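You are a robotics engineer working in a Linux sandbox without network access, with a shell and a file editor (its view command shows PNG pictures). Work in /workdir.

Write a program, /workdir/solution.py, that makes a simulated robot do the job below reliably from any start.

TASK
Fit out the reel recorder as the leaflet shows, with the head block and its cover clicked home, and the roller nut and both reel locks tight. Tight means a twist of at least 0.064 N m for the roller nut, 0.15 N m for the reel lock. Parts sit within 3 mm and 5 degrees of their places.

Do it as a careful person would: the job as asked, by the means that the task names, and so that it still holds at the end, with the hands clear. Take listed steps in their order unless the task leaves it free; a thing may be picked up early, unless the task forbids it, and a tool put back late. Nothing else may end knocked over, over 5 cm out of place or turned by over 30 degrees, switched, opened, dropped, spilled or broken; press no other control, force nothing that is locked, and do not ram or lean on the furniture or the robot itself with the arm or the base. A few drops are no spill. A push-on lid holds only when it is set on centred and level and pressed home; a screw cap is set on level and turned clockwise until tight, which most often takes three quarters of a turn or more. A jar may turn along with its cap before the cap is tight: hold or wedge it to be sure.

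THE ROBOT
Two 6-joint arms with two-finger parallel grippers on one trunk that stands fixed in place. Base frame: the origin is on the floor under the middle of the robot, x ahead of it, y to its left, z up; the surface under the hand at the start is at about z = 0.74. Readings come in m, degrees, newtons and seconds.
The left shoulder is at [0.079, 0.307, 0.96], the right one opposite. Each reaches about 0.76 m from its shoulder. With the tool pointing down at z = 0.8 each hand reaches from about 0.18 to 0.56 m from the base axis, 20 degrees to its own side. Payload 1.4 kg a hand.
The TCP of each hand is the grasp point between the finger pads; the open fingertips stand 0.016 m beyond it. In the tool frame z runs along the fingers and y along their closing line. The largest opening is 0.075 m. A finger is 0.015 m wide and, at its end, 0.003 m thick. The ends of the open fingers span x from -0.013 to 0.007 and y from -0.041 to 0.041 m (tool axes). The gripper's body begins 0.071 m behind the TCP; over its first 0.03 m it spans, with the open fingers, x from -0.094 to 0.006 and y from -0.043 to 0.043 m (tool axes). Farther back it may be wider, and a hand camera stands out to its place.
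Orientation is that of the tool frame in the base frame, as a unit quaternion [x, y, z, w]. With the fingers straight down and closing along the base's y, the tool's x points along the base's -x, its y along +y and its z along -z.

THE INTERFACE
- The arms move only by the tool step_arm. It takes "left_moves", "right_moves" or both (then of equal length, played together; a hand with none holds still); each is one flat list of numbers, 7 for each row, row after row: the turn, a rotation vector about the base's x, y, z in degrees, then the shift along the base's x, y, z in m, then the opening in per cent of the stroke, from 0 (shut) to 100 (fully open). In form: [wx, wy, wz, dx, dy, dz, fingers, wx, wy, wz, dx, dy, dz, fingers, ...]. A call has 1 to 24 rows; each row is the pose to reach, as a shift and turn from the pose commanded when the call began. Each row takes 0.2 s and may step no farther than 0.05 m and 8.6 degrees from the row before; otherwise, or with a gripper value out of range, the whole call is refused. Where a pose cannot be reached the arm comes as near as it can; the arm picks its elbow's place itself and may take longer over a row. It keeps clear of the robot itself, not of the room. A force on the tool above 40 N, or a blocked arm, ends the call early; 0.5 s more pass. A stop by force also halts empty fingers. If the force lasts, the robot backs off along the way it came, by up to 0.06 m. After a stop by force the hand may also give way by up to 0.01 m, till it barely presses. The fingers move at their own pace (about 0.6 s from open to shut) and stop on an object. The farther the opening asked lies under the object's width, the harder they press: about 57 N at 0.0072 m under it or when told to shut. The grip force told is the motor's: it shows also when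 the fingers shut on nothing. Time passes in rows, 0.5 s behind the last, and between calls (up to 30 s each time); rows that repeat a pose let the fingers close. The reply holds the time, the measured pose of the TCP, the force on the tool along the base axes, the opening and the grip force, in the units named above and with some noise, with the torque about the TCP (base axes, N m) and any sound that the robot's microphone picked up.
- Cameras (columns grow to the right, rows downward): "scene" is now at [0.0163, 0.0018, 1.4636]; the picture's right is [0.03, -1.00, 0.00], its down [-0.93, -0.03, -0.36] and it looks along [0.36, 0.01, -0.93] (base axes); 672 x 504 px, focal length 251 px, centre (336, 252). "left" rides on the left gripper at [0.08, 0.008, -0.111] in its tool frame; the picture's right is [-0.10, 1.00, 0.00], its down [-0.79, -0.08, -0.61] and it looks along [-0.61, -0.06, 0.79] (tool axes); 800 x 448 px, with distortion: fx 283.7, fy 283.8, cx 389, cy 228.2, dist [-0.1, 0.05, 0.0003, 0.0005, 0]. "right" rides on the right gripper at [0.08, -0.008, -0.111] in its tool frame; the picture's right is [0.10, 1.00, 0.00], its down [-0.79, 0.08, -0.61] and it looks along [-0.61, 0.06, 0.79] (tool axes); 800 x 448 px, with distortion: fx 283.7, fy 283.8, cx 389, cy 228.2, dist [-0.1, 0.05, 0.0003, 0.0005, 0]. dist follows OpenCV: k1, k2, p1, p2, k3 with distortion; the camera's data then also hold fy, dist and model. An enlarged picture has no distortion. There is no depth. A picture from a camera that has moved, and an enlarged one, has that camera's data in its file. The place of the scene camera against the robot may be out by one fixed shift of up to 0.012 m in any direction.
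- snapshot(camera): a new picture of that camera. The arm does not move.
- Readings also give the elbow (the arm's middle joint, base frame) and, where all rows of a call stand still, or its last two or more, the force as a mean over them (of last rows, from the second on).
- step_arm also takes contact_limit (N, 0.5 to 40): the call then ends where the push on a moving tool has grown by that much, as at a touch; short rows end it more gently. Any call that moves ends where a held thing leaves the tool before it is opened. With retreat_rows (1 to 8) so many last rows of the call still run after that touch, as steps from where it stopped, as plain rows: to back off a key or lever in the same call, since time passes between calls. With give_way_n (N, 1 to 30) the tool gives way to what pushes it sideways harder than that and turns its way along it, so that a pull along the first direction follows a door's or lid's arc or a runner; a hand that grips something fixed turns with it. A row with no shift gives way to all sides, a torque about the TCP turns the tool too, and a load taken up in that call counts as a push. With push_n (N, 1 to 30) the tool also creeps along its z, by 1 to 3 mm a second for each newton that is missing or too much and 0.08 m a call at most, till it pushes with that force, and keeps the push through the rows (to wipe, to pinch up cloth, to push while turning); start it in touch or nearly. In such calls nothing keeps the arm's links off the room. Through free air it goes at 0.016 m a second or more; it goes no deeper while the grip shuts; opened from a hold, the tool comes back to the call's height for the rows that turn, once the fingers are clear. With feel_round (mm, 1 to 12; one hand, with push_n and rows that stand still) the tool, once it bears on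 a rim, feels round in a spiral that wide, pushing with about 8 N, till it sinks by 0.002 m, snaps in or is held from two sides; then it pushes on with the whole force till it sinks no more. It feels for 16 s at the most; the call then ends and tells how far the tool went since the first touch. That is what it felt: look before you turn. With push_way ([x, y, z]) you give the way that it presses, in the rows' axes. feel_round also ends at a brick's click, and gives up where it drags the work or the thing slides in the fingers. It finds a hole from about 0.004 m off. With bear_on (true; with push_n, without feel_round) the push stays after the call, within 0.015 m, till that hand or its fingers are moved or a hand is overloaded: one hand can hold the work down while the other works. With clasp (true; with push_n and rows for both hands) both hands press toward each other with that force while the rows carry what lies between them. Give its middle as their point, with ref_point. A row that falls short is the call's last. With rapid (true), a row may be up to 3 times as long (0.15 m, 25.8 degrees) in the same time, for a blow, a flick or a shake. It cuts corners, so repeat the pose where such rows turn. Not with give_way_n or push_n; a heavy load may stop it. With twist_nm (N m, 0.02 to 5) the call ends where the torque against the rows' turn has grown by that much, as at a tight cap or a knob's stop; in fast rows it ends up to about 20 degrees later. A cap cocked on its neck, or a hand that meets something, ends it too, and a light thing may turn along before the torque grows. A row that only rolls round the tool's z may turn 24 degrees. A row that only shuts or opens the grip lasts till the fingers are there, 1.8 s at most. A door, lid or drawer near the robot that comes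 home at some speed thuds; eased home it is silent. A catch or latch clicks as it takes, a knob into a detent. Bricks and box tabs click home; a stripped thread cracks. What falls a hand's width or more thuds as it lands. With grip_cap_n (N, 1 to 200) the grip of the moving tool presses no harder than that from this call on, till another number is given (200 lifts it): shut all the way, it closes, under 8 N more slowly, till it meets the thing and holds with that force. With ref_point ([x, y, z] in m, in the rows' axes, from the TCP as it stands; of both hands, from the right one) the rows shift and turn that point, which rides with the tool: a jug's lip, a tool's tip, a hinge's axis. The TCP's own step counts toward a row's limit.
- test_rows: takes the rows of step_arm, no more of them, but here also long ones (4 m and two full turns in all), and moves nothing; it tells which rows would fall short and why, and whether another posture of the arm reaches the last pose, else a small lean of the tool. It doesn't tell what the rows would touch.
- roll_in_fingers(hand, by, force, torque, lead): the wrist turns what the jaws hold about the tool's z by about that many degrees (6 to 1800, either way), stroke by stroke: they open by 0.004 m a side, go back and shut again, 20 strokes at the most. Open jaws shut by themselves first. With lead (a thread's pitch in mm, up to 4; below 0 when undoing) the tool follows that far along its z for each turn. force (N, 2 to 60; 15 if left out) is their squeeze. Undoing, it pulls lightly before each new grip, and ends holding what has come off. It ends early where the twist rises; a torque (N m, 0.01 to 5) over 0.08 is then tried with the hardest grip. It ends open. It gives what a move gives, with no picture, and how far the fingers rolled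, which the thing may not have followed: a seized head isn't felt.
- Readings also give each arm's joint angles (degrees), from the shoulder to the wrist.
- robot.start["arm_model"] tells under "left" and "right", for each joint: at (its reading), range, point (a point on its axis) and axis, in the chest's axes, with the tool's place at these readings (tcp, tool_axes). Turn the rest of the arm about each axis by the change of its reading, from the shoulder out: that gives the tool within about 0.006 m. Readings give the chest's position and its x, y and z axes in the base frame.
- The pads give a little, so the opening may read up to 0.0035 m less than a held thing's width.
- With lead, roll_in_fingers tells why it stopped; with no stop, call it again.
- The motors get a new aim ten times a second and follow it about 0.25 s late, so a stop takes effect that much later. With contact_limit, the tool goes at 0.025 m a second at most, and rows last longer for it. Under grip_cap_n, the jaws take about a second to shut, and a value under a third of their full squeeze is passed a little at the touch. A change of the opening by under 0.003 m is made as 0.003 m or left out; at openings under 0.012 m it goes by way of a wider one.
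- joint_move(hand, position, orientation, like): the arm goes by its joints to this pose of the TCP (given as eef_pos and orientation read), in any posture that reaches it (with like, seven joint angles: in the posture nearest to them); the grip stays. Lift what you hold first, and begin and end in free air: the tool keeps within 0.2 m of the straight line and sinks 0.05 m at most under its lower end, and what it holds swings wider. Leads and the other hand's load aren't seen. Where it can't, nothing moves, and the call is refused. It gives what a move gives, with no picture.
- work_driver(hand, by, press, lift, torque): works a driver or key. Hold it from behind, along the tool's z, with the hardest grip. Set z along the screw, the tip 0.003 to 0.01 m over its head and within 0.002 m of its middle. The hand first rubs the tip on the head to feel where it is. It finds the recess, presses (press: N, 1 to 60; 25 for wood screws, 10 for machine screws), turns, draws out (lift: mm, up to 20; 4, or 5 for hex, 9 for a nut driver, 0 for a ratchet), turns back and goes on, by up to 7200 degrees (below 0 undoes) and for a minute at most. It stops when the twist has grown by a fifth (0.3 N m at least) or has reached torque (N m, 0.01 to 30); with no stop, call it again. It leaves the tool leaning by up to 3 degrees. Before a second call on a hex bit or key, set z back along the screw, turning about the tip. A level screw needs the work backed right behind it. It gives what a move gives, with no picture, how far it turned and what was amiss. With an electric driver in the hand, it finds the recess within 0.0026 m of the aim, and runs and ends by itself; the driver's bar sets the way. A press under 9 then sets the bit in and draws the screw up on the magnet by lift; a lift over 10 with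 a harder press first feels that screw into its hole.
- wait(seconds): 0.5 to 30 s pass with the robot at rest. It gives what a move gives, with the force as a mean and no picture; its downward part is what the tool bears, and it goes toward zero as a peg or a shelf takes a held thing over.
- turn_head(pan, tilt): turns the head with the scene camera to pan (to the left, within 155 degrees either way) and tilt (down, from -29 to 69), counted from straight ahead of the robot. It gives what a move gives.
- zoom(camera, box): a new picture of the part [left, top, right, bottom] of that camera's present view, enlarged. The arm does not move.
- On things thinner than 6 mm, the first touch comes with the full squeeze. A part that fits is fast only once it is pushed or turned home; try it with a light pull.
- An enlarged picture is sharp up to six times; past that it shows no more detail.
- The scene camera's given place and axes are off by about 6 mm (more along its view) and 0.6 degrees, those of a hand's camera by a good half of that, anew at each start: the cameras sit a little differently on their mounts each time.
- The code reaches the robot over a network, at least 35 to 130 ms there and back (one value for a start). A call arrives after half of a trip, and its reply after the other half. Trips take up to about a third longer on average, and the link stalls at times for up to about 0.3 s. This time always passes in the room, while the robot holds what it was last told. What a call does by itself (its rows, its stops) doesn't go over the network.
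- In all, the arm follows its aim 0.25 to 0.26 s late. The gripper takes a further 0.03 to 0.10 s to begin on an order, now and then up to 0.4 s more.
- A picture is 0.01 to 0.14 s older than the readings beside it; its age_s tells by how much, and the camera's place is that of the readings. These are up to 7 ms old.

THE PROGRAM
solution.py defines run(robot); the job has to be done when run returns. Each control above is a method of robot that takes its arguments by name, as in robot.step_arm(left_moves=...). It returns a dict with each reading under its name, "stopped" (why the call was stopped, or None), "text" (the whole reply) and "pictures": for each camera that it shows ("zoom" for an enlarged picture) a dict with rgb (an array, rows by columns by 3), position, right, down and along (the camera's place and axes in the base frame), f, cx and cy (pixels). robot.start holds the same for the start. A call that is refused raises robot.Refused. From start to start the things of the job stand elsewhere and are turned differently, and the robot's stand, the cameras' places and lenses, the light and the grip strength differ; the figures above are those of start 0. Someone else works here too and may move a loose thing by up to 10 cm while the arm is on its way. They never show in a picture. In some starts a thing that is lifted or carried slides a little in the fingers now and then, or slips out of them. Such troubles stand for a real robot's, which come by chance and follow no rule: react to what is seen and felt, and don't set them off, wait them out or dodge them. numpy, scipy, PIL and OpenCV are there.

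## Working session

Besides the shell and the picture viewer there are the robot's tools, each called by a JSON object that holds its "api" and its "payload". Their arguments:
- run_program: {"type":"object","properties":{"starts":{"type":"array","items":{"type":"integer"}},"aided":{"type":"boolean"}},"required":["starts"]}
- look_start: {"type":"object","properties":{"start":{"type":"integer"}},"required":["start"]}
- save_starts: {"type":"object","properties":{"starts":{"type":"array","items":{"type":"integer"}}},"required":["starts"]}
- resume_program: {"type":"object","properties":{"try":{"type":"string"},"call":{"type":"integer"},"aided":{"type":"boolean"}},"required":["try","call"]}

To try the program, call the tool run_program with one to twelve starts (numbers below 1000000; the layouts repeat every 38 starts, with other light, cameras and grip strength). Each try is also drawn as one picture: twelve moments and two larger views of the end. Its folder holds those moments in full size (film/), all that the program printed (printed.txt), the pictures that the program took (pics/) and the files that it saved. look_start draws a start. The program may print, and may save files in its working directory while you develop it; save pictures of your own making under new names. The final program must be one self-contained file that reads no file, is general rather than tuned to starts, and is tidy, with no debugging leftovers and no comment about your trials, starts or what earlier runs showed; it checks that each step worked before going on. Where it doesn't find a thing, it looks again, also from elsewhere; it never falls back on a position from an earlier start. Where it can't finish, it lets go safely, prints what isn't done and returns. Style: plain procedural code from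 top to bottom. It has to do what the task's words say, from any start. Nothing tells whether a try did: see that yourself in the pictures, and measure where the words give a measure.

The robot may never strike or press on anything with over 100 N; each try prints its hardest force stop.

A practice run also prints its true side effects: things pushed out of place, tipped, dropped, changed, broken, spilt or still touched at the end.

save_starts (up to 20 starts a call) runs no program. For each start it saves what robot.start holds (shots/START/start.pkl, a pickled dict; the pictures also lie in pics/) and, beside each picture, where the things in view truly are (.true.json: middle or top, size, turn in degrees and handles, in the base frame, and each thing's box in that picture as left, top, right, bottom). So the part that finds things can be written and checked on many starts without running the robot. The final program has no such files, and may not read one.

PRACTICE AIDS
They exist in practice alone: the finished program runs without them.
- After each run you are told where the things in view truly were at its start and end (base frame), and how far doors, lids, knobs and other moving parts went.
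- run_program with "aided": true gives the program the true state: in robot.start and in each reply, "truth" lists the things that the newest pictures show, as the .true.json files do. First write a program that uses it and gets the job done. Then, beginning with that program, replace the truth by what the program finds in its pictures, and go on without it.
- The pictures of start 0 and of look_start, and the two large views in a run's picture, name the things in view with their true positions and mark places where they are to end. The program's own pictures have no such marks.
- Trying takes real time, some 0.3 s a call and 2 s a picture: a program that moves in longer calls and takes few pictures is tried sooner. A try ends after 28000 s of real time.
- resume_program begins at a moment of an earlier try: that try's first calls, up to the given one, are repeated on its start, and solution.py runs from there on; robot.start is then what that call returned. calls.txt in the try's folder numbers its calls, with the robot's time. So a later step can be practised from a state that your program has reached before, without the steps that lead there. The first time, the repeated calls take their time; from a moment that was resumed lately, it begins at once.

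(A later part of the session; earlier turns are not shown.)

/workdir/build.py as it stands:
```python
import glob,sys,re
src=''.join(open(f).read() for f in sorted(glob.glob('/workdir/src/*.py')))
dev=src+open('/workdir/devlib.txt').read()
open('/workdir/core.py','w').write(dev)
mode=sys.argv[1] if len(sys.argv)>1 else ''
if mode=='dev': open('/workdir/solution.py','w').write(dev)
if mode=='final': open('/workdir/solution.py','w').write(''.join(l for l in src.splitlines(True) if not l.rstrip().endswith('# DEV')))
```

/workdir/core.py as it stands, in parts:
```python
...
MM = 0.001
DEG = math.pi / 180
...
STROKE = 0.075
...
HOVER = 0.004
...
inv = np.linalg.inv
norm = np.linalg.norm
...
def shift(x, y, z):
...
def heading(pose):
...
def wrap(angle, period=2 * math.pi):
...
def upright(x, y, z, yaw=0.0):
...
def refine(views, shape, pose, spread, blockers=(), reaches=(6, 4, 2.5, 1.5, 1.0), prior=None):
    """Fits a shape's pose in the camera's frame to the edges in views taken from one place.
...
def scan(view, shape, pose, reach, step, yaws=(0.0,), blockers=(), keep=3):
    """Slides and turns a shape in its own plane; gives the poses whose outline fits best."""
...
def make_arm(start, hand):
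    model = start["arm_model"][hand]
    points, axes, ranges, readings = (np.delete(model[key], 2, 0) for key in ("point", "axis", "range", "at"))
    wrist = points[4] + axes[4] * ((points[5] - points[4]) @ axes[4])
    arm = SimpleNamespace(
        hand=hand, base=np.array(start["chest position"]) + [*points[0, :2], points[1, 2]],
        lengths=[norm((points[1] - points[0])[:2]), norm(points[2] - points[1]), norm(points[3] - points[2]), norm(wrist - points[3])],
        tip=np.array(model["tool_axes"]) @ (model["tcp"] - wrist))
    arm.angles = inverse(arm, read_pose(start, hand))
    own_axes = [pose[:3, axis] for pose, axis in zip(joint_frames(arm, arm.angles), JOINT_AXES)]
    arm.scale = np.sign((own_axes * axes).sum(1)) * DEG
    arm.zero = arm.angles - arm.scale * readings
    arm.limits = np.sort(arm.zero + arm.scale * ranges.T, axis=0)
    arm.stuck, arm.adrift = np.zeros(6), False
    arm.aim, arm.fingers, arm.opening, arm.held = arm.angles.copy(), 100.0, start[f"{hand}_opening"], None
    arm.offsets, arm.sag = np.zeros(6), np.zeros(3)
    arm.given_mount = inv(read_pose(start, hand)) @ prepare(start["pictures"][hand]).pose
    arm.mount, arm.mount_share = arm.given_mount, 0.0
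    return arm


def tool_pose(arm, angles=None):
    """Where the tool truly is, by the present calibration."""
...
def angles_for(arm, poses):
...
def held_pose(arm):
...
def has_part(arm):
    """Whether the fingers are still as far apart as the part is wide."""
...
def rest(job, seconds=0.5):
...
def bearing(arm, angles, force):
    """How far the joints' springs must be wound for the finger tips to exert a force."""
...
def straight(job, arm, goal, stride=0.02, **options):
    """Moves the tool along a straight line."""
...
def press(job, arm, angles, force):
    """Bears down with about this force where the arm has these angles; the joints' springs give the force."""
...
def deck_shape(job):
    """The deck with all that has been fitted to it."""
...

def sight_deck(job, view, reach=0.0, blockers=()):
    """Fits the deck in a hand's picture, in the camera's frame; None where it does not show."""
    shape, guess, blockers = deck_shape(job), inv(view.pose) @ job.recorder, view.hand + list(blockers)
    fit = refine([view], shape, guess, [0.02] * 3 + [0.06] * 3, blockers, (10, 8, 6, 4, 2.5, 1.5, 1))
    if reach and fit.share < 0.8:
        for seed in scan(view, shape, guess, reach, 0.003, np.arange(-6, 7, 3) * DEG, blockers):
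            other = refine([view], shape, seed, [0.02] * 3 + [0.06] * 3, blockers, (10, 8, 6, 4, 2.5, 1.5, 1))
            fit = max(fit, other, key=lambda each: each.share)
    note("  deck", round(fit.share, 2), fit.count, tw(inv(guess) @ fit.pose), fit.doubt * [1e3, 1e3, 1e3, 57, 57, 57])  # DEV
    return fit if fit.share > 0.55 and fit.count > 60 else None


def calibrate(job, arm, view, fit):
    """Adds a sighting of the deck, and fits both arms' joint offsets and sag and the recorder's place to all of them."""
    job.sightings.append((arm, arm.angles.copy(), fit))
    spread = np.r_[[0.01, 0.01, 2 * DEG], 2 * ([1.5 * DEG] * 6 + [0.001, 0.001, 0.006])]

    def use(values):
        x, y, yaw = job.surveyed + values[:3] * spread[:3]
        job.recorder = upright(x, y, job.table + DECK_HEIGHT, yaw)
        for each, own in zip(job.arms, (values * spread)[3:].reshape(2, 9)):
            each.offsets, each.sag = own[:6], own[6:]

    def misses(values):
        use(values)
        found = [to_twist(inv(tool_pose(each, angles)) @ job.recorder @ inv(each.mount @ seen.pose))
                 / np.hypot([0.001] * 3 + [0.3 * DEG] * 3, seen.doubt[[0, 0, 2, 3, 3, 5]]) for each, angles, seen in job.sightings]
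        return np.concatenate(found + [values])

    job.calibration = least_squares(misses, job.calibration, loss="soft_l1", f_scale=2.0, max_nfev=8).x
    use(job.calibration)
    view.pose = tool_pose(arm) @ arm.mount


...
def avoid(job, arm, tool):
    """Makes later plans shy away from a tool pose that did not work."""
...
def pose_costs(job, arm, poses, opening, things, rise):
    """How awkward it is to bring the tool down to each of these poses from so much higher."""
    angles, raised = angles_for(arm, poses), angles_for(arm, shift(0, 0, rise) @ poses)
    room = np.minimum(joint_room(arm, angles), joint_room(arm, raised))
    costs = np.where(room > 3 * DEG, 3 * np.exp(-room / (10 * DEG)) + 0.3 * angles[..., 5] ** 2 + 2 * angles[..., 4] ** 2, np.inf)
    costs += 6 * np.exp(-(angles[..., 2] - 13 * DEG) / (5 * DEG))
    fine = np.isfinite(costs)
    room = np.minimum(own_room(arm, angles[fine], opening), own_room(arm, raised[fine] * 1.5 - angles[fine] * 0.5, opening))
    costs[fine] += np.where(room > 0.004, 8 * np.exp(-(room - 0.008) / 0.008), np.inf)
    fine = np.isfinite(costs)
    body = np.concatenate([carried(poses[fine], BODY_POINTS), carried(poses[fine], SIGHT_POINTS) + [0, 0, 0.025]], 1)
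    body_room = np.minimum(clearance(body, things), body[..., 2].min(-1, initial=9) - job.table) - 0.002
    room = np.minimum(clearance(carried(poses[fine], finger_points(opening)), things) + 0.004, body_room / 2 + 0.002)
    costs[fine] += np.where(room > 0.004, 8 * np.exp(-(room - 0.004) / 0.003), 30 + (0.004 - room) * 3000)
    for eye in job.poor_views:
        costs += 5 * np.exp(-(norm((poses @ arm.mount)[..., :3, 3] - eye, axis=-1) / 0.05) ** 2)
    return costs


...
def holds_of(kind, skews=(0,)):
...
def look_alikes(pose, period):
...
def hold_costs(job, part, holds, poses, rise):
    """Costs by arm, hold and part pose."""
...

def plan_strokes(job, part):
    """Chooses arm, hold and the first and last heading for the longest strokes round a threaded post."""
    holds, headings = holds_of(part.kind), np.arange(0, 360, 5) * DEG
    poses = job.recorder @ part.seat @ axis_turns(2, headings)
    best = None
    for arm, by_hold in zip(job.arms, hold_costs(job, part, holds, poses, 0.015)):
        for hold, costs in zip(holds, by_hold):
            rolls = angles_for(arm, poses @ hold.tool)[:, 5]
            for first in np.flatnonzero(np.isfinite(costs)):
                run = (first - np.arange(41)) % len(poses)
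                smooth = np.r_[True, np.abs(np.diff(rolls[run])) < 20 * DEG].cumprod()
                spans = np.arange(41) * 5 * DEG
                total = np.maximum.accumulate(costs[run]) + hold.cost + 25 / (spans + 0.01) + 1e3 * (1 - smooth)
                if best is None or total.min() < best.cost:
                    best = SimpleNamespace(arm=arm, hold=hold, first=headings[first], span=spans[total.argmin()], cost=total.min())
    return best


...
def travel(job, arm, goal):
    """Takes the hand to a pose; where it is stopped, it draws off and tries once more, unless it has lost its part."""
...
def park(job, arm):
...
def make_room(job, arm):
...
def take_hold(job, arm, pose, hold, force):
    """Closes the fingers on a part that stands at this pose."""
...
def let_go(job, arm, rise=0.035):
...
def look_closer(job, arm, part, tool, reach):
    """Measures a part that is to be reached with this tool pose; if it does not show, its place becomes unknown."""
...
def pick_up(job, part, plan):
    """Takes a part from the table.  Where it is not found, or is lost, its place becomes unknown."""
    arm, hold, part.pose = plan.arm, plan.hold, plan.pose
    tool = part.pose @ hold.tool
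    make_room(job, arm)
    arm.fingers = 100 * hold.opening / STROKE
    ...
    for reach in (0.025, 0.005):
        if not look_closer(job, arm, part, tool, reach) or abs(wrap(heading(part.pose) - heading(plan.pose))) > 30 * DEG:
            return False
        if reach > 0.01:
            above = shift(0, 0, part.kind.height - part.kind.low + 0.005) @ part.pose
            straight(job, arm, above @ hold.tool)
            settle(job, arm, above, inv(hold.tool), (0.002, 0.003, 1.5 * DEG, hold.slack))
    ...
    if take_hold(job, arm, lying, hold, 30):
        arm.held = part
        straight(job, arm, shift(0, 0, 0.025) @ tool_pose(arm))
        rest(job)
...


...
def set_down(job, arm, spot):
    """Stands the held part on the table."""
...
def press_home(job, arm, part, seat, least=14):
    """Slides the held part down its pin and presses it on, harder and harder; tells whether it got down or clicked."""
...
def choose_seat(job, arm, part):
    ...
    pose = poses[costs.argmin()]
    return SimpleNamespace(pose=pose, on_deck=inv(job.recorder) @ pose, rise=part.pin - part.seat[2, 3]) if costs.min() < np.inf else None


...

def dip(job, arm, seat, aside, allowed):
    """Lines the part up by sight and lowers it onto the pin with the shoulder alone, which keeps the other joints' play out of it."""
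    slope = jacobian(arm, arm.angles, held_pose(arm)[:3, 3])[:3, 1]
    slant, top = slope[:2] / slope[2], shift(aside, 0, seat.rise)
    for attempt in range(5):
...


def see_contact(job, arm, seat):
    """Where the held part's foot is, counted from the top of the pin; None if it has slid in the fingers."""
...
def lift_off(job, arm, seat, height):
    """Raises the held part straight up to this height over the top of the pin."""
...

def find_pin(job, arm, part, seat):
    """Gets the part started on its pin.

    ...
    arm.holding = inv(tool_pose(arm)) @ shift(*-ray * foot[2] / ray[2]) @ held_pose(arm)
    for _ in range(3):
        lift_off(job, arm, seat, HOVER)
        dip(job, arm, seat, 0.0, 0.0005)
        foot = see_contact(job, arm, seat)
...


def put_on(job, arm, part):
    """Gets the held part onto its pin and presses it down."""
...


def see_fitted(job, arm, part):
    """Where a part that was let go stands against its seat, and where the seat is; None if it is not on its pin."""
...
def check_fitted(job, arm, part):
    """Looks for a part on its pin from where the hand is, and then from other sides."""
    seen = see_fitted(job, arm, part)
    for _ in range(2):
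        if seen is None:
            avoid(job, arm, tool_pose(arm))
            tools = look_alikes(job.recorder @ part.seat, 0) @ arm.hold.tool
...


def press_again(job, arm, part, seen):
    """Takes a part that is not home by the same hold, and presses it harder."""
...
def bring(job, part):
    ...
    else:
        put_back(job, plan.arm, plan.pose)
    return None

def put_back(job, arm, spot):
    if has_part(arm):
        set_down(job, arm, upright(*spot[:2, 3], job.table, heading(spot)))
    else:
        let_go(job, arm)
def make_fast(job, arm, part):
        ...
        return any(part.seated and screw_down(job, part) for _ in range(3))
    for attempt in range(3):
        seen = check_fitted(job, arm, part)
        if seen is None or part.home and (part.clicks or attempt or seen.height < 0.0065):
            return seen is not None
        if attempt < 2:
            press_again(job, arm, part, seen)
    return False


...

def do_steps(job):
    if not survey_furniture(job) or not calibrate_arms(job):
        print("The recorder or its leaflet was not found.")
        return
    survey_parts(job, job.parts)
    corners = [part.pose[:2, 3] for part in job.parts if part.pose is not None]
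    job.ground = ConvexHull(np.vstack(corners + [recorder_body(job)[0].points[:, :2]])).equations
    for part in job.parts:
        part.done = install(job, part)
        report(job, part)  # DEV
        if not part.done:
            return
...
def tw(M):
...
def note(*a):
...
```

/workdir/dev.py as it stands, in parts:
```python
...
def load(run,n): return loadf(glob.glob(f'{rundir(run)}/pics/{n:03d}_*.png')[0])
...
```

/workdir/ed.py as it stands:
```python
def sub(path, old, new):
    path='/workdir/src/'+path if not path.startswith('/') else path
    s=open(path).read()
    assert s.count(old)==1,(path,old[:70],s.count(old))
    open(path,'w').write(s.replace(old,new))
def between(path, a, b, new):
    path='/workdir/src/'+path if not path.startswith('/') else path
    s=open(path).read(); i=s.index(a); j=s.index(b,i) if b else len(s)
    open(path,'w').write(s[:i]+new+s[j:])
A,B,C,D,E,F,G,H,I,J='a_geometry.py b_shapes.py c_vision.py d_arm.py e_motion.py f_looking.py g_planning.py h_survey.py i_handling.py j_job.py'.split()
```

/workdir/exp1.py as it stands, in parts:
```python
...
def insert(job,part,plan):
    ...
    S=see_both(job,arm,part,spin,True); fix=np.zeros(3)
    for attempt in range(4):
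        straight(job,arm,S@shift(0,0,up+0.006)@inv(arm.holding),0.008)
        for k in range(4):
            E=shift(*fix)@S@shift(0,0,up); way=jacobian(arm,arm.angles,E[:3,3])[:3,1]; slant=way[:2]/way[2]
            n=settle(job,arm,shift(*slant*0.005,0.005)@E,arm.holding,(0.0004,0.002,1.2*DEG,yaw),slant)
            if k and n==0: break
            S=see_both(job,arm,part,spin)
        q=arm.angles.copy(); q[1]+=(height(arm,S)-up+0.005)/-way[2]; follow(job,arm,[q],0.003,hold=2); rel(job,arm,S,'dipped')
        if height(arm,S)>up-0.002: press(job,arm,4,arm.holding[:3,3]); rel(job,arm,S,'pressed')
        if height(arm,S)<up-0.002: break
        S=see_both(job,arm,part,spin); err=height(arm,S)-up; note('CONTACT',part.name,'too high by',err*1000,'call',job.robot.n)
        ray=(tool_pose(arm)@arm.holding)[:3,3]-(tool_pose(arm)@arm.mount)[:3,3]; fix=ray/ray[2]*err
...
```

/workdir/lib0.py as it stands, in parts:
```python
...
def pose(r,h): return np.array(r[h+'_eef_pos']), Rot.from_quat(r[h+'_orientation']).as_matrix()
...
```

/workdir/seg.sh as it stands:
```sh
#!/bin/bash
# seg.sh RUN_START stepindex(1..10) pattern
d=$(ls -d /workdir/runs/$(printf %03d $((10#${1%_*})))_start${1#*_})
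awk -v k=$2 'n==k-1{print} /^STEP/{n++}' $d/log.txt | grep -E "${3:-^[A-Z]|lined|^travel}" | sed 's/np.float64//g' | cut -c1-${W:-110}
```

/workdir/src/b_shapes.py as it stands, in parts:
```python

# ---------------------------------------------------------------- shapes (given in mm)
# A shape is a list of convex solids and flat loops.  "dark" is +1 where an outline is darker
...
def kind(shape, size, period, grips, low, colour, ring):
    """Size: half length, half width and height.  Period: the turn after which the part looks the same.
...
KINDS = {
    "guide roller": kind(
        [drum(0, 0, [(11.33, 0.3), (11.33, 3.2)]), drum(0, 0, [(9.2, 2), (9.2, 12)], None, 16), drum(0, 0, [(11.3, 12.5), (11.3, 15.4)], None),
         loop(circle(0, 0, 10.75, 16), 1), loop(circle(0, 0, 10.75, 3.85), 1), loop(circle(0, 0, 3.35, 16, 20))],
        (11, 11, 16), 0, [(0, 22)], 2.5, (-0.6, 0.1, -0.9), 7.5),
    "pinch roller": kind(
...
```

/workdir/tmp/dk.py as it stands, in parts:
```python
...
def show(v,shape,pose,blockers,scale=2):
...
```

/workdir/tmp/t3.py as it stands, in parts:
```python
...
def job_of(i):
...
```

```bash
cd /workdir; W=215 ./seg.sh 24_53 3 '^\[|settle|^[A-Z]|^travel|lying' | head -42 | sed 's/ op .*stopped/ STOP/; s/ op .*//' ; W=200 ./seg.sh 24_57 4 'press|blocked' | head -12 | sed 's/ op .*stopped/ STOP/; s/ op .*//'
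```

```text
PLAN head block left 18 4.2 False call 159
travel left 0 0 0.001 [ 31.25  65.89  25.43  74.77 -15.83 -61.28]
[160 t222 l send20] p [493.76 606.22 810.43] lag [-0.15  2.04 -2.47  0.77 -0.7  -0.92] F [-12.1, -7.5, 0.9]
  lying head block [(1.0), (0.9)] 315 match 0.75 [-9.39 -8.75  0.14 -2.    0.04 -0.74] z 0.7401
[164 t226 l send5] p [505.39 612.17 784.77] lag [-0.26  2.78 -2.85  1.81  0.46  0.6 ] F [-12.6, -7.1, 2.4]
  settle 0 [-1.4   0.16 -3.57 -0.23  0.6   0.02]
[165 t228 l send5] p [501.97 611.28 771.87] lag [-0.07  0.28  0.03  0.17 -0.68 -0.04] F [-2.1, -1.7, 0.9]
  settle 1 [ 2.43  1.24  9.35  0.28 -0.47 -0.04]
[166 t230 l send5] p [505.06 613.52 787.39] lag [-0.04 -1.69  1.19 -0.43 -0.07  0.03] F [-3.0, -1.3, -1.6]
  settle 2 [-1.03 -1.22 -6.2  -0.29  0.5  -0.09]
[167 t231 l send5] p [500.97 610.77 769.61] lag [-0.01  0.65 -1.29  1.05  0.01 -0.63] F [6.8, 4.0, 1.0]
  settle 3 [ 3.53  1.85 11.63  0.54 -0.7  -0.19]
[168 t233 l send6] p [504.08 611.24 779.1 ] lag [ 0.01 -2.19  0.45 -0.47  0.26  0.51] F [8.2, 5.5, -2.0]
  settle 4 [0.06 1.34 2.14 0.45 0.16 0.29]
  lying head block [(0.99), (0.91)] 673 match 0.74 [-4.82 -2.13  3.12 -1.76  0.05  0.06] z 0.7433
[172 t238 l send5] p [502.04 607.98 757.41] lag [-0.31  3.61 -6.88  2.7  -1.24 -0.11] F [-10.4, -5.7, -3.8] STOP in row 5 (left hand): the force on the tool passed its limit at 40 N (the readings are fro
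  settle 0 [ 7.17  7.55  7.51  1.46 -0.92 -0.35]
[173 t240 l send6] p [526.96 627.54 791.9 ] lag [ 0.01  3.08 -2.04  3.43 -0.51  0.58] F [9.7, 5.0, -0.1]
  settle 1 [-20.13 -13.96 -27.45  -3.71   5.36  -0.01]
[174 t242 l send8] p [517.03 621.41 781.68] lag [-0.02  5.32 -4.86  5.28  0.08 -0.12] F [-10.6, -6.2, -0.8]
  settle 2 [ -9.5   -7.39 -17.08  -2.54   3.46   0.06]
[175 t244 l send7] p [518.52 621.47 781.33] lag [ 0.04  4.82 -3.75  4.9   0.7   0.03] F [-5.1, -3.8, 0.6]
  settle 3 [-11.33  -7.63 -16.79  -3.01   4.37   0.1 ]
[176 t246 l send6] p [528.98 628.9  793.65] lag [-0.01  1.86 -1.57  3.45  0.06 -0.03] F [2.5, 2.1, -1.1]
[176 t246 l gripped0] p [528.98 628.9  793.65] lag [-0.01  1.86 -1.57  3.45  0.06 -0.03] F [2.5, 2.1, -1.1]
[177 t247 l send3] p [540.98 635.67 806.84] lag [ 0.1   0.73  0.69  2.07 -0.03  0.02] F [13.4, 7.9, 0.4]
[178 t248 l bearings0] p [538.86 634.8  803.46] lag [-0.06  0.28 -1.22  0.59 -0.05 -0.  ] F [-8.2, -5.1, -1.9]
[179 t250 l send6] p [538.64 635.16 836.83] lag [-0.04  1.78 -2.07  1.5   0.02  0.01] F [-12.7, -8.2, -1.4]
travel left 0 0 0.005 [72.41 -2.54 90.52 86.81 -0.01 -0.51]
[181 t255 l send19] p [118.24 511.15 990.68] lag [ 0.72 -0.67  0.44  0.6   0.84  1.12] F [2.8, 4.4, 1.8]
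PLAN head block left 18 9.1 False call 194
travel left 0 0 0.005 [ 31.35  65.43  26.33  74.14 -15.72 -60.59]
[195 t282 l send18] p [498.3  602.5  808.31] lag [-0.07  0.91 -0.74  0.14 -0.74 -0.79] F [-12.9, -7.0, -1.4]
  lying head block [(1.0), (0.91)] 316 match 0.76 [-10.24  -8.07   0.4   -1.98  -0.04  -1.06] z 0.7404
[199 t286 l send5] p [504.34 610.17 783.52] lag [ 0.43  2.14 -1.87  0.8   0.5   0.77] F [-12.2, -8.6, 2.0]
  settle 0 [-0.11  1.95 -2.04  0.1   0.08 -0.06]
  lying head block [(0.99), (0.91)] 660 match 0.76 [-4.41 -4.62  0.43 -1.68 -0.16  0.25] z 0.7408
[203 t290 l send6] p [510.01 614.41 768.08] lag [ 0.54  4.54 -5.93  3.19 -0.83  0.77] F [-13.4, -7.6, 1.2] STOP in row 6 (left hand): the force on the tool passed its limit at 40 N (the readings are from
  settle 0 [-1.97  2.53 -5.69 -0.19  0.74  0.07]
[204 t292 l send5] p [504.6  612.78 760.04] lag [-0.03  0.38 -0.93 -0.54 -1.05 -0.17] F [12.0, 6.2, 1.4]
  settle 1 [ 3.85  4.23  2.36 -0.   -0.35  0.13]
[205 t293 l send5] p [515.79 622.35 776.74] lag [ 0.03  1.29 -0.82  0.47 -0.3  -0.03] F [-11.7, -6.2, 0.0]
  press 8 [ 1.02 -1.44  0.83 -0.7   0.07 -0.3 ] False False
  press 14 [ 0.26 -1.2  -0.78 -0.76  0.17 -0.26] False False
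  press 20 [-1.52  0.28 -4.17 -0.49  0.73 -0.22] False False
[352 t463 r send5] p [344.91 210.   842.95] lag [-0.25 12.56  5.82  7.09  4.14 -0.43] F [-0.8, -3.7, 3.2] STOP in row 5 (right hand): the arm was blocked; the commanded pose is now the mea
  press 26 [ 1.98 -0.79  2.09 -0.84 -0.29 -0.22] False False
  press 8 [-1.41  0.24 -0.44 -0.09  0.32 -0.33] False False
  press 14 [-1.82  0.29 -2.15 -0.14  0.49 -0.32] False False
  press 20 [-3.52  1.97 -5.36  0.1   1.   -0.23] False False
[371 t489 r send5] p [344.1  204.55 840.44] lag [-0.14 12.21  6.26  6.47  3.96 -0.36] F [-1.2, -1.1, 3.2] STOP in row 5 (right hand): the arm was blocked; the commanded pose is now the mea
  press 26 [-0.45  0.73  0.46 -0.16  0.17 -0.25] False False
  press 8 [-1.54  0.69 -0.36 -0.19  0.48 -0.19] False False
  press 14 [-2.25  0.65 -2.27 -0.21  0.85 -0.17] False False
```

```bash
cd /workdir; grep -h -B1 -E "^  press (26|32|38|44)" runs/02[0-4]_start*/log.txt | grep -v '^--' | sed 's/ op .*stopped/ STOP/; s/ op .*//' | paste - - | sed -E 's/\[[0-9]+ t[0-9]+ //; s/press ([0-9]+) \[.*\]/press \1/; s/ in row . \(.* hand\): / /; s/; the commanded.*press/ press/' | cut -c1-190; python3 - <<'EOF'
import json,glob,numpy as np
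for i in range(20):
    t=json.load(open(glob.glob(f'/workdir/shots/{i}/pics/*scene.true.json')[0])); t=t if isinstance(t,list) else t.get('things',t)
    r=[x for x in t if 'recorder' in x['name']][0]; a=np.radians(r['yaw']); R=np.array([[np.cos(a),-np.sin(a)],[np.sin(a),np.cos(a)]])
    p=np.array(r['centre'][:2]); 
    print(i,p,r['yaw'],end=' | ')
EOF
```

```text
l send5] p [402.53 131.54 836.28] lag [ 0.19  7.35  4.73 -3.16  6.36  0.13] F [-0.6, 0.5, 27.5]	  press 26 False
l send5] p [402.34 132.03 835.8 ] lag [ 0.14  8.98  5.39 -3.35  7.7   0.13] F [2.1, -1.6, 34.6]	  press 32 False
l send5] p [406.37 129.61 841.88] lag [ 0.18 11.4   6.5  -3.37  9.14  0.14] F [0.3, -0.4, 4.3] STOP the arm was blocked press 38 False
l send5] p [337.4   70.81 835.89] lag [ 0.42  6.88  4.21 -3.18 -2.07  0.92] F [-0.4, -1.7, 26.2]	  press 26 True
r send5] p [234.59 -29.61 829.1 ] lag [ 0.18  6.21  3.48 -5.2  12.72 -0.13] F [-0.5, 0.0, 26.6]	  press 26 False
r send5] p [235.87 -30.17 832.4 ] lag [ 0.03  6.17  3.77 -5.64 12.37 -0.27] F [0.4, 0.9, 26.5]	  press 26 False
r send5] p [ 291.88 -103.78  828.23] lag [ 0.07  5.56  4.26 -2.02  6.39  0.04] F [0.3, -1.2, 27.0]	  press 26 False
r send5] p [ 433.04 -174.76  829.95] lag [-0.04  7.74  4.52 -0.74 -6.97  0.17] F [2.6, 0.9, 29.3]	  press 26 False
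r send5] p [ 432.43 -175.04  828.04] lag [-0.11  7.52  4.37 -0.31 -7.02  0.09] F [-1.6, -1.0, 26.1]	  press 26 False
r send5] p [285.25  47.53 834.68] lag [-0.06  8.32  4.04 -2.95 -3.31  0.02] F [-1.7, -2.5, 25.8]	  press 26 True True
r send5] p [ 270.05 -104.13  824.15] lag [-0.1   4.24  3.15 -4.11 17.53  0.28] F [4.2, -3.3, 30.3]	  press 26 False True
r send5] p [ 266.85 -102.96  830.63] lag [ 0.4   5.27  3.31 -4.3  17.3   0.29] F [0.6, -2.2, 26.8]	  press 26 False True
l send5] p [240.26  46.35 833.99] lag [ 0.12  6.14  3.54 -2.84  2.55  0.43] F [-1.1, 2.7, 25.3]	  press 26 True True
l send5] p [433.98 166.63 830.19] lag [ 0.28  7.72  4.29  0.08 -2.11  0.31] F [-4.3, 0.5, 26.6]	  press 26 False False
l send5] p [433.88 167.2  829.68] lag [ 0.35  9.36  5.18  0.17 -2.21  0.5 ] F [-2.5, -1.6, 32.3]	  press 32 True True
r send5] p [344.91 210.   842.95] lag [-0.25 12.56  5.82  7.09  4.14 -0.43] F [-0.8, -3.7, 3.2] STOP the arm was blocked press 26 False False
r send5] p [344.1  204.55 840.44] lag [-0.14 12.21  6.26  6.47  3.96 -0.36] F [-1.2, -1.1, 3.2] STOP the arm was blocked press 26 False False
r send5] p [344.6  204.54 842.76] lag [-0.23 12.11  6.47  6.23  3.73 -0.26] F [0.4, 1.0, 5.1] STOP the arm was blocked press 26 False False
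0 [0.416 0.049] -8.0 | 1 [0.409 0.069] 10.0 | 2 [0.361 0.02 ] -90.0 | 3 [ 0.383 -0.022] -176.0 | 4 [0.425 0.26 ] -90.0 | 5 [0.463 0.099] -93.0 | 6 [ 0.345 -0.023] 174.0 | 7 [0.435 0.104] 1.0 | 8 [0.32  0.021] -82.0 | 9 [0.401 0.053] -85.0 | 10 [0.389 0.096] 176.0 | 11 [0.399 0.162] 2.0 | 12 [0.393 0.034] -97.0 | 13 [0.351 0.026] -2.0 | 14 [0.411 0.011] -85.0 | 15 [0.391 0.116] 16.0 | 16 [0.35  0.022] -85.0 | 17 [0.417 0.192] -3.0 | 18 [ 0.506 -0.059] -90.0 | 19 [0.406 0.183] -91.0 | 
```

```bash
cd /workdir && rm -rf src_024 && cp -r src src_024 && python3 - <<'EOF'
from ed import *
between(F,'def sight_deck','def calibrate','''def sight_deck(job, view, reach=0.0, blockers=()):
    """Fits the deck in a hand's picture, in the camera's frame; None where it does not show.

    Edges that run side by side can hold a fit a little off, so it is shaken to see if it settles better.
    """
    shape, guess, blockers = deck_shape(job), inv(view.pose) @ job.recorder, view.hand + list(blockers)
    spread = [0.02] * 3 + [0.06] * 3
    fit = refine([view], shape, guess, spread, blockers, (10, 8, 6, 4, 2.5, 1.5, 1))
    if reach and fit.share < 0.8:
        for seed in scan(view, shape, guess, reach, 0.003, np.arange(-6, 7, 3) * DEG, blockers):
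            fit = max(fit, refine([view], shape, seed, spread, blockers, (10, 8, 6, 4, 2.5, 1.5, 1)), key=lambda each: each.share)
    for step in np.array([(2, 2, 2), (-2, -2, 2), (2, -2, -2), (-2, 2, -2)]) * MM:
        if fit.share < 0.93:
            fit = max(fit, refine([view], shape, fit.pose @ shift(*step), spread, blockers, (8, 5, 3, 2, 1), guess), key=lambda each: each.share)
    note("  deck", round(fit.share, 2), fit.count, tw(inv(guess) @ fit.pose), fit.doubt * [1e3, 1e3, 1e3, 57, 57, 57])  # DEV
    return fit if fit.share > 0.58 and fit.count > 60 else None


''')
sub(G,'costs += 6 * np.exp(-(angles[..., 2] - 13 * DEG) / (5 * DEG))','costs += 8 * np.exp(-(angles[..., 2] - 13 * DEG) / (10 * DEG))')
sub(G,'''def plan_strokes(job, part):''','''def plan_press(job, part):
    """Chooses the arm and hold whose joints give way least when they press on a part at its seat."""
    holds, poses = holds_of(part.kind), look_alikes(job.recorder @ part.seat, part.kind.period)
    costs = hold_costs(job, part, holds, poses, 0.035)
    for side, number, index in np.argwhere(np.isfinite(costs)):
        arm, hold = job.arms[side], holds[number]
        wound = bearing(arm, angles_for(arm, poses[index] @ hold.tool), [0, 0, -30])
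        costs[side, number, index] += hold.cost + np.abs(wound) @ [0, 80, 20, 20, 20, 0]
    side, number, index = np.unravel_index(costs.argmin(), costs.shape)
    return SimpleNamespace(arm=job.arms[side], hold=holds[number], turned=inv(poses[0]) @ poses[index], cost=costs.min())


def plan_strokes(job, part):''')
between(I,'def press_again','# ------','''def press_again(job, part, plan):
    """Takes hold of a part that is not home, and presses it harder."""
    arm = plan.arm
    note("PRESS", arm.hand, round(plan.hold.pitch / DEG), round(plan.cost, 1))  # DEV
    make_room(job, arm)
    arm.hold, arm.fingers, job.clicked = plan.hold, 100 * plan.hold.opening / STROKE, False
    travel(job, arm, shift(0, 0, 0.035) @ job.recorder @ part.seat @ plan.turned @ plan.hold.tool)
    rest(job)
    seen = see_fitted(job, arm, part)
    if seen and take_hold(job, arm, seen.seat @ shift(0, 0, seen.height) @ plan.turned, plan.hold, 30):
        part.home = press_home(job, arm, part, seen.seat @ plan.turned, 20)
    if not part.home:
        avoid(job, arm, tool_pose(arm))
    let_go(job, arm)


''')
sub(J,'''    for attempt in range(3):
        seen = check_fitted(job, arm, part)
        if seen is None or part.home and (part.clicks or attempt or seen.height < 0.0065):
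            return seen is not None
        if attempt < 2:
            press_again(job, arm, part, seen)
    return False
''','''    for attempt in range(4):
        seen = check_fitted(job, arm, part)
        if seen is None or part.home and (part.clicks or attempt or seen.height < 0.0065):
            return seen is not None
        plan = plan_press(job, part)
        if attempt == 3 or not np.isfinite(plan.cost):
            break
        press_again(job, part, plan)
        arm = plan.arm
    return False
''')
# search for the pin
sub(I,'''    return SimpleNamespace(pose=pose, on_deck=inv(job.recorder) @ pose, rise=part.pin - part.seat[2, 3]) if costs.min() < np.inf else None
''','''    seat = SimpleNamespace(pose=pose, on_deck=inv(job.recorder) @ pose, rise=part.pin - part.seat[2, 3], tried=[], drift=np.zeros(2))
    return seat if costs.min() < np.inf else None
''')
sub(I,'shift(aside, 0, seat.rise)','shift(*spot, seat.rise)')
sub(I,'def dip(job, arm, seat, aside, allowed):','def dip(job, arm, seat, spot, allowed):')
between(I,'def find_pin','def put_on','''def likeliest_spot(seat, ray):
    """Where the pin most likely is, after the spots tried in vain; sight is least sure along the camera's ray."""
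    ticks = np.arange(-4, 4.1, 0.25) * MM
    spots = np.stack(np.meshgrid(ticks, ticks), -1).reshape(-1, 2)
    along = (ray @ seat.pose[:3, :2]) / ray[2]
    doubt = 0.0007 ** 2 * np.eye(2) + 0.0005 ** 2 * np.outer(along, along)
    chance = (1 + (spots @ inv(doubt) * spots).sum(1) / 6) ** -4
    for tried in seat.tried:
        chance *= 1 - 0.9 * np.exp(-(norm(spots - tried, axis=1) / 0.001) ** 4)
    return spots[chance.argmax()]


def find_pin(job, arm, part, seat):
    """Gets the part started on its pin.

    One camera tells poorly how far off the held part is, so the part is first stood on the
    pin's top beside its hole: there its height, and with that its distance, is known.
    """
    dip(job, arm, seat, (0.004, 0), 0.001)
    foot = see_contact(job, arm, seat)
    if foot is None or abs(foot[2] - 0.001) > 0.005:
        return foot is not None and foot[2] < 0 and norm(foot[:2]) < 0.005
    ray = (held_pose(arm) - tool_pose(arm) @ arm.mount)[:3, 3]
    arm.holding = inv(tool_pose(arm)) @ shift(*-ray * foot[2] / ray[2]) @ held_pose(arm)
    for _ in range(5):
        spot = likeliest_spot(seat, ray)
        note("SPOT", spot * 1000, seat.drift * 1000)  # DEV
        lift_off(job, arm, seat, HOVER)
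        dip(job, arm, seat, spot - seat.drift, 0.0005)
        foot = see_contact(job, arm, seat)
        if foot is not None and foot[2] > -0.002 and norm(foot[:2] - spot) < 0.0012:
            press(job, arm, arm.angles, 20 if part.clicks else 10)
            press(job, arm, arm.angles, 0)
            if part.clicks and job.clicked:
                return True
            foot = see_contact(job, arm, seat)
        if foot is None or foot[2] < -0.002:
            return foot is not None and norm(foot[:2]) < 0.004
        seat.tried.append(foot[:2])
        seat.drift = np.clip(seat.drift + 0.5 * (foot[:2] - spot), -0.003, 0.003)
    return False


''')
sub(I,'''    for _ in range(3):
        job.clicked = False
        straight''','''    for _ in range(2):
        job.clicked = False
        straight''')
sub(I,'''        if not look_closer(job, arm, part, tool, reach) or abs(wrap(heading(part.pose) - heading(plan.pose))) > 30 * DEG:
            return False
''','''        if not look_closer(job, arm, part, tool, reach) or abs(wrap(heading(part.pose) - heading(plan.pose))) > 30 * DEG:
            return False
        if angles_for(arm, part.pose @ hold.tool)[2] < min(22 * DEG, angles_for(arm, tool)[2] - 4 * DEG):
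            return False
''')
EOF
python3 build.py; cd tmp; cat t3.py | head -40
```

```text
from sv import *
import core
core.note=lambda *a:None
def leaflet_of(i):
    f=f'/workdir/tmp/leaf{i}.npy'
    if os.path.exists(f): return np.load(f)
    if i+38 in STARTS: w=views(i+38)[0]
    else: w=prepare(pickle.load(open(f'/workdir/shots/{i}/start.pkl','rb'))['pictures']['scene'])
    rec=[t for t in alltruth(i) if t['name']=='reel recorder'][0]; R=upright(*rec['centre'][:2],0.81,rec['yaw']*DEG)
    fit=refine([w],DECK,inv(w.pose)@R,[.02]*3+[.01,.01,.05],(),(10,8,6,4,2.5,1.5,1))
    if fit.share>0.6: w.pose=shift(*(R-w.pose@fit.pose)[:3,3])@w.pose
    L=find_leaflet(SimpleNamespace(table=0.74,recorder=R),w)
    if L is not None: np.save(f,L)
    return L
def job_of(i):
    s=pickle.load(open(f'/workdir/shots/{i}/start.pkl','rb')); job=aided_job(None,s,truth(i+38) if i+38 in STARTS else alltruth(i)); L=leaflet_of(i)
    if L is not None: job.leaflet=L
    else: print('no leaflet',i)
    return job
if __name__=='__main__':
  for i in map(int,sys.argv[1:] or range(20)):
    job=job_of(i); o=[]; t=time.time()
    for p in job.parts:
        if p.pose is None: continue
        txt=p.name.split()[-1 if p.name[0] in 'hr' and p.name!='red reel' else 0][:3]
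        for k in range(3):
            pl=plan_move(job,p); txt+=f" {pl.arm.hand[0]}{pl.hold.pitch/DEG:.0f}s{pl.hold.skew/DEG:.0f}:{pl.cost:.0f}" if pl.hold else f" DRAG {pl.arm.hand[0]}{(pl.style/[DEG,DEG,DEG,MM]).round()}{(pl.stop-p.pose)[:2,3]*1000//1}:{pl.cost:.0f}"
            if pl.cost>30:
                a=min(job.arms,key=lambda a:norm(p.pose[:2,3]-a.base[:2])); d=p.pose[:2,3]-a.base[:2]; txt+=f"(r{norm(d):.3f} a{wrap(heading(p.pose)-math.atan2(d[1],d[0]),math.pi)/DEG:.0f})"
            if pl.stop is None: break
            p.pose=pl.stop; txt+='>'
        p.pose=job.recorder@p.seat; p.seated=True; o.append(txt)
    print(i,tw(job.leaflet)[[0,1]].round(),'|'.join(o),round(time.time()-t,1))
```

```bash
cd /workdir; python3 - <<'EOF'
from ed import *
sub(I,'''        arm.held = part
        straight(job, arm, shift(0, 0, 0.025)''','''        arm.held, arm.source = part, upright(*lying[:2, 3], job.table, heading(lying))
        straight(job, arm, shift(0, 0, 0.025)''')
sub(J,'put_back(job, plan.arm, plan.pose)','put_back(job, plan.arm)')
sub(J,'''def put_back(job, arm, spot):
    if has_part(arm):
        set_down(job, arm, upright(*spot[:2, 3], job.table, heading(spot)))
''','''def put_back(job, arm):
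    if has_part(arm):
        set_down(job, arm, arm.source)
''')
sub(J,'''    do_steps(job)
    for arm in job.arms:
        park(job, arm)
''','''    try:
        do_steps(job)
    except robot.Refused as refusal:
        print(f"The robot refused a call: {refusal}")
    for arm in job.arms:
        if arm.held:
            put_back(job, arm)
        elif not arm.fingers:
            let_go(job, arm)
        park(job, arm)
''')
sub(D,'''    arm.offsets, arm.sag = np.zeros(6), np.zeros(3)
''','''    arm.offsets, arm.sag, arm.hold = np.zeros(6), np.zeros(3), holds_of(KINDS["head cover"])[0]
''') if 0 else None
EOF
grep -n "left the tool" runs/0*/log.txt | sed 's/ lag .* op / op /' | cut -c1-260; for f in $(grep -l "left the tool" runs/0*/log.txt); do n=$(grep -n "left the tool" $f | head -1 | cut -d: -f1); head -$n $f | grep -E "^PLAN|gripped" | tail -2 | cut -c1-80; done
```

```text
runs/010_start13/log.txt:57:[39 t68 r send3] p [ 218.68 -448.65  756.98] op 0.0 {'grip_cap_n': 30} right joints allow a turn about the tool's z of: [100.0, -120.0] stopped in row 2 (right hand): the held thing left the tool; the commanded pose is now the measu
runs/011_start16/log.txt:1095:[621 t1185 r send15] p [411.9  -37.11 851.72] op 0.0 {'twist_nm': 0.22499999999999998} right joints allow a turn about the tool's z of: [130.0, -110.0] stops so far: 4, the hardest at 48 N stopped in row 1 (right hand): the held t
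runs/011_start16/log.txt:1096:STROKE 14 False turned 104 total 2806 [  3.47 -28.42   1.23  -5.13  -0.66] [-0.05, 0.04, 0.01] stopped in row 1 (right hand): the held thing left the tool; the commanded pose is now the measured one False
runs/011_start8/log.txt:362:[196 t293 r send15] p [245.91 -48.16 854.31] op 0.0 {'twist_nm': 0.096} right joints allow a turn about the tool's z of: [50.0, -200.0] stopped in row 15 (right hand): the held thing left the tool; the commanded pose is now the meas
runs/011_start8/log.txt:363:STROKE 3 False turned 194 total 658 [-0.5   2.   11.37 -0.51 -0.07] [0.0, -0.01, -0.08] stopped in row 15 (right hand): the held thing left the tool; the commanded pose is now the measured one False
runs/020_start38/log.txt:464:[264 t361 r send18] p [ 448.79 -330.71  900.02] op 0.6  stopped in row 5 (right hand): the held thing left the tool; the commanded pose is now the measured one
runs/020_start54/log.txt:182:[112 t159 r send16] p [ 542.58 -159.61  893.75] op 0.0  heard: thud stopped in row 6 (right hand): the held thing left the tool; the commanded pose is now the measured one
runs/024_start43/log.txt:656:[349 t434 r send17] p [ 606.63 -212.79  813.74] op 0.0  stopped in row 5 (right hand): the held thing left the tool; the commanded pose is now the measured one
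[344 t686 l gripped0] p [395.67 280.67 757.38] lag [-0.04 -1.47 -0.23  0.12 -0.7
[451 t820 r gripped0] p [ 200.19 -184.43  768.05] lag [ 0.01  0.    0.01 -0.07  
[39 t67 l gripped0] p [552.46 424.91 762.47] lag [-0.11  0.76  1.   -0.84 -0.43 
[97 t138 r gripped0] p [ 410.07 -418.33  756.33] lag [ 0.01  1.24  0.57 -0.39 -0
PLAN head cover right 0 1.6 False call 247
[259 t355 r gripped0] p [ 450.11 -337.64  767.06] lag [ 0.11  0.06 -0.01  0.03  
PLAN guide roller right 0 2.3 False call 96
[107 t154 r gripped0] p [ 555.15 -164.47  762.75] lag [-0.15  0.06 -0.07  0.18  
PLAN guide roller right 30 7.2 False call 331
[344 t428 r gripped0] p [ 648.66 -321.23  760.7 ] lag [ 0.03  0.05 -0.12  0.09  
```

```bash
cd /workdir; python3 - <<'EOF'
from ed import *
sub(J,'        elif not arm.fingers:\n','        elif arm.hold and has_part(arm):\n')
sub(D,'''    arm.stuck, arm.adrift = np.zeros(6), False
''','''    arm.stuck, arm.adrift, arm.hold = np.zeros(6), False, None
''')
EOF
python3 build.py dev; cd tmp; cat > t5.py <<'EOF'
from t3 import *
for i in (19,18,2):
    job=job_of(i)
    for k,p in enumerate(job.parts):
        if k in(0,2,3,4,6):
            t=time.time(); pl=plan_press(job,p); print(i,p.name,pl.arm.hand,round(pl.hold.pitch/DEG),round(pl.cost,1),bearing(pl.arm,angles_for(pl.arm,job.recorder@p.seat@pl.turned@pl.hold.tool),[0,0,-30])/DEG,round(time.time()-t,2))
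        p.seated=True
seat=SimpleNamespace(pose=np.eye(4),tried=[])
for ray in ([0,.7,-.7],[0,.95,-.3]):
    seat.tried=[]
    for k in range(10): seat.tried.append(likeliest_spot(seat,np.array(ray)))
    print((np.array(seat.tried)*1000).tolist())
EOF
python3 t5.py; timeout 550 python3 t3.py 15 18 19 5 | cut -c1-330
```

```text
19 guide roller left 6 11.5 [ 0.    5.69  4.16 -1.5   0.09 -0.  ] 0.11
19 head block left 6 12.0 [ 0.    5.86  4.25 -1.45 -1.12 -0.  ] 0.22
19 head cover left 12 12.7 [ 0.    5.88  4.66  0.25  0.99 -0.  ] 0.06
19 pinch roller left 6 12.7 [ 0.    6.49  4.31 -1.5  -0.14 -0.  ] 0.15
19 red reel left 6 15.2 [ 0.    7.98  4.64 -1.49 -0.34 -0.  ] 0.17
18 guide roller left 6 17.2 [ 0.    9.3   4.93 -1.49 -0.15 -0.  ] 0.13
18 head block right 12 18.0 [ 0.    9.56  5.4   0.49 -0.83  0.  ] 0.23
18 head cover right 12 18.2 [ 0.    9.56  5.41  0.49 -0.83  0.  ] 0.06
18 pinch roller right 6 15.7 [ 0.    8.42  4.74 -1.49 -0.31  0.  ] 0.14
18 red reel left 24 27.3 [ 0.   11.69  6.71  5.17  1.4  -0.  ] 0.17
2 guide roller left 6 11.6 [ 0.    5.76  4.18 -1.49 -0.3   0.  ] 0.14
2 head block left 12 13.8 [0.   6.96 4.88 0.61 0.68 0.  ] 0.23
2 head cover left 12 13.9 [0.   6.96 4.89 0.61 0.68 0.  ] 0.06
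2 pinch roller right 6 13.8 [ 0.    6.94  4.41 -1.42  1.29 -0.  ] 0.17
2 red reel left 6 15.9 [ 0.    8.13  4.69 -1.44 -1.09  0.  ] 0.19
[[0.0, 0.0], [0.0, -1.0], [0.0, 1.0], [-1.0, 0.0], [1.0, 0.0], [-1.0, -1.25], [-1.0, 1.25], [1.0, -1.25], [1.0, 1.25], [0.0, -2.0]]
[[0.0, 0.0], [0.0, -1.25], [0.0, 1.25], [0.0, -2.5], [0.0, 2.5], [-1.0, -0.5], [1.0, 0.5], [-1.0, 0.75], [1.0, -0.75], [-1.0, -1.75]]
15 [645. -14.] gui r0s0:1|gui l18s0:4|blo l24s0:10|cov r36s0:13|pin l12s0:3|nut r24s0:5|red r12s0:4|blu l12s0:3|loc l6s0:3|loc l0s0:2 14.4
18 [646.   8.] gui l18s0:3|gui r12s0:3|blo l18s0:4|cov DRAG r[  8. -14. -12.  11.][-247.  -44.]:23> r6s0:3|pin DRAG l[  0.   7. 180.  11.][-175.   12.]:22> l24s0:6|nut r12s0:2|red r30s0:9|blu r36s0:14|loc l24s0:7|loc r18s0:4 32.1
19 [665. 194.] gui l36s0:12|gui r0s0:2|blo l12s0:6|cov r30s0:9|pin l0s0:1|nut r18s0:3|red l0s0:2|blu l0s0:2|loc l24s0:5|loc r24s0:6 12.0
5 [714.  76.] gui l18s0:4|gui r30s0:8|blo l36s0:12> l0s0:1|cov DRAG r[  8.   7. 180.  11.][-184.   -4.]:20> r24s0:7|pin l12s0:3|nut r12s0:3|red r6s0:12> l18s0:4|blu l18s0:4|loc l24s0:7|loc r24s0:5 41.5
```

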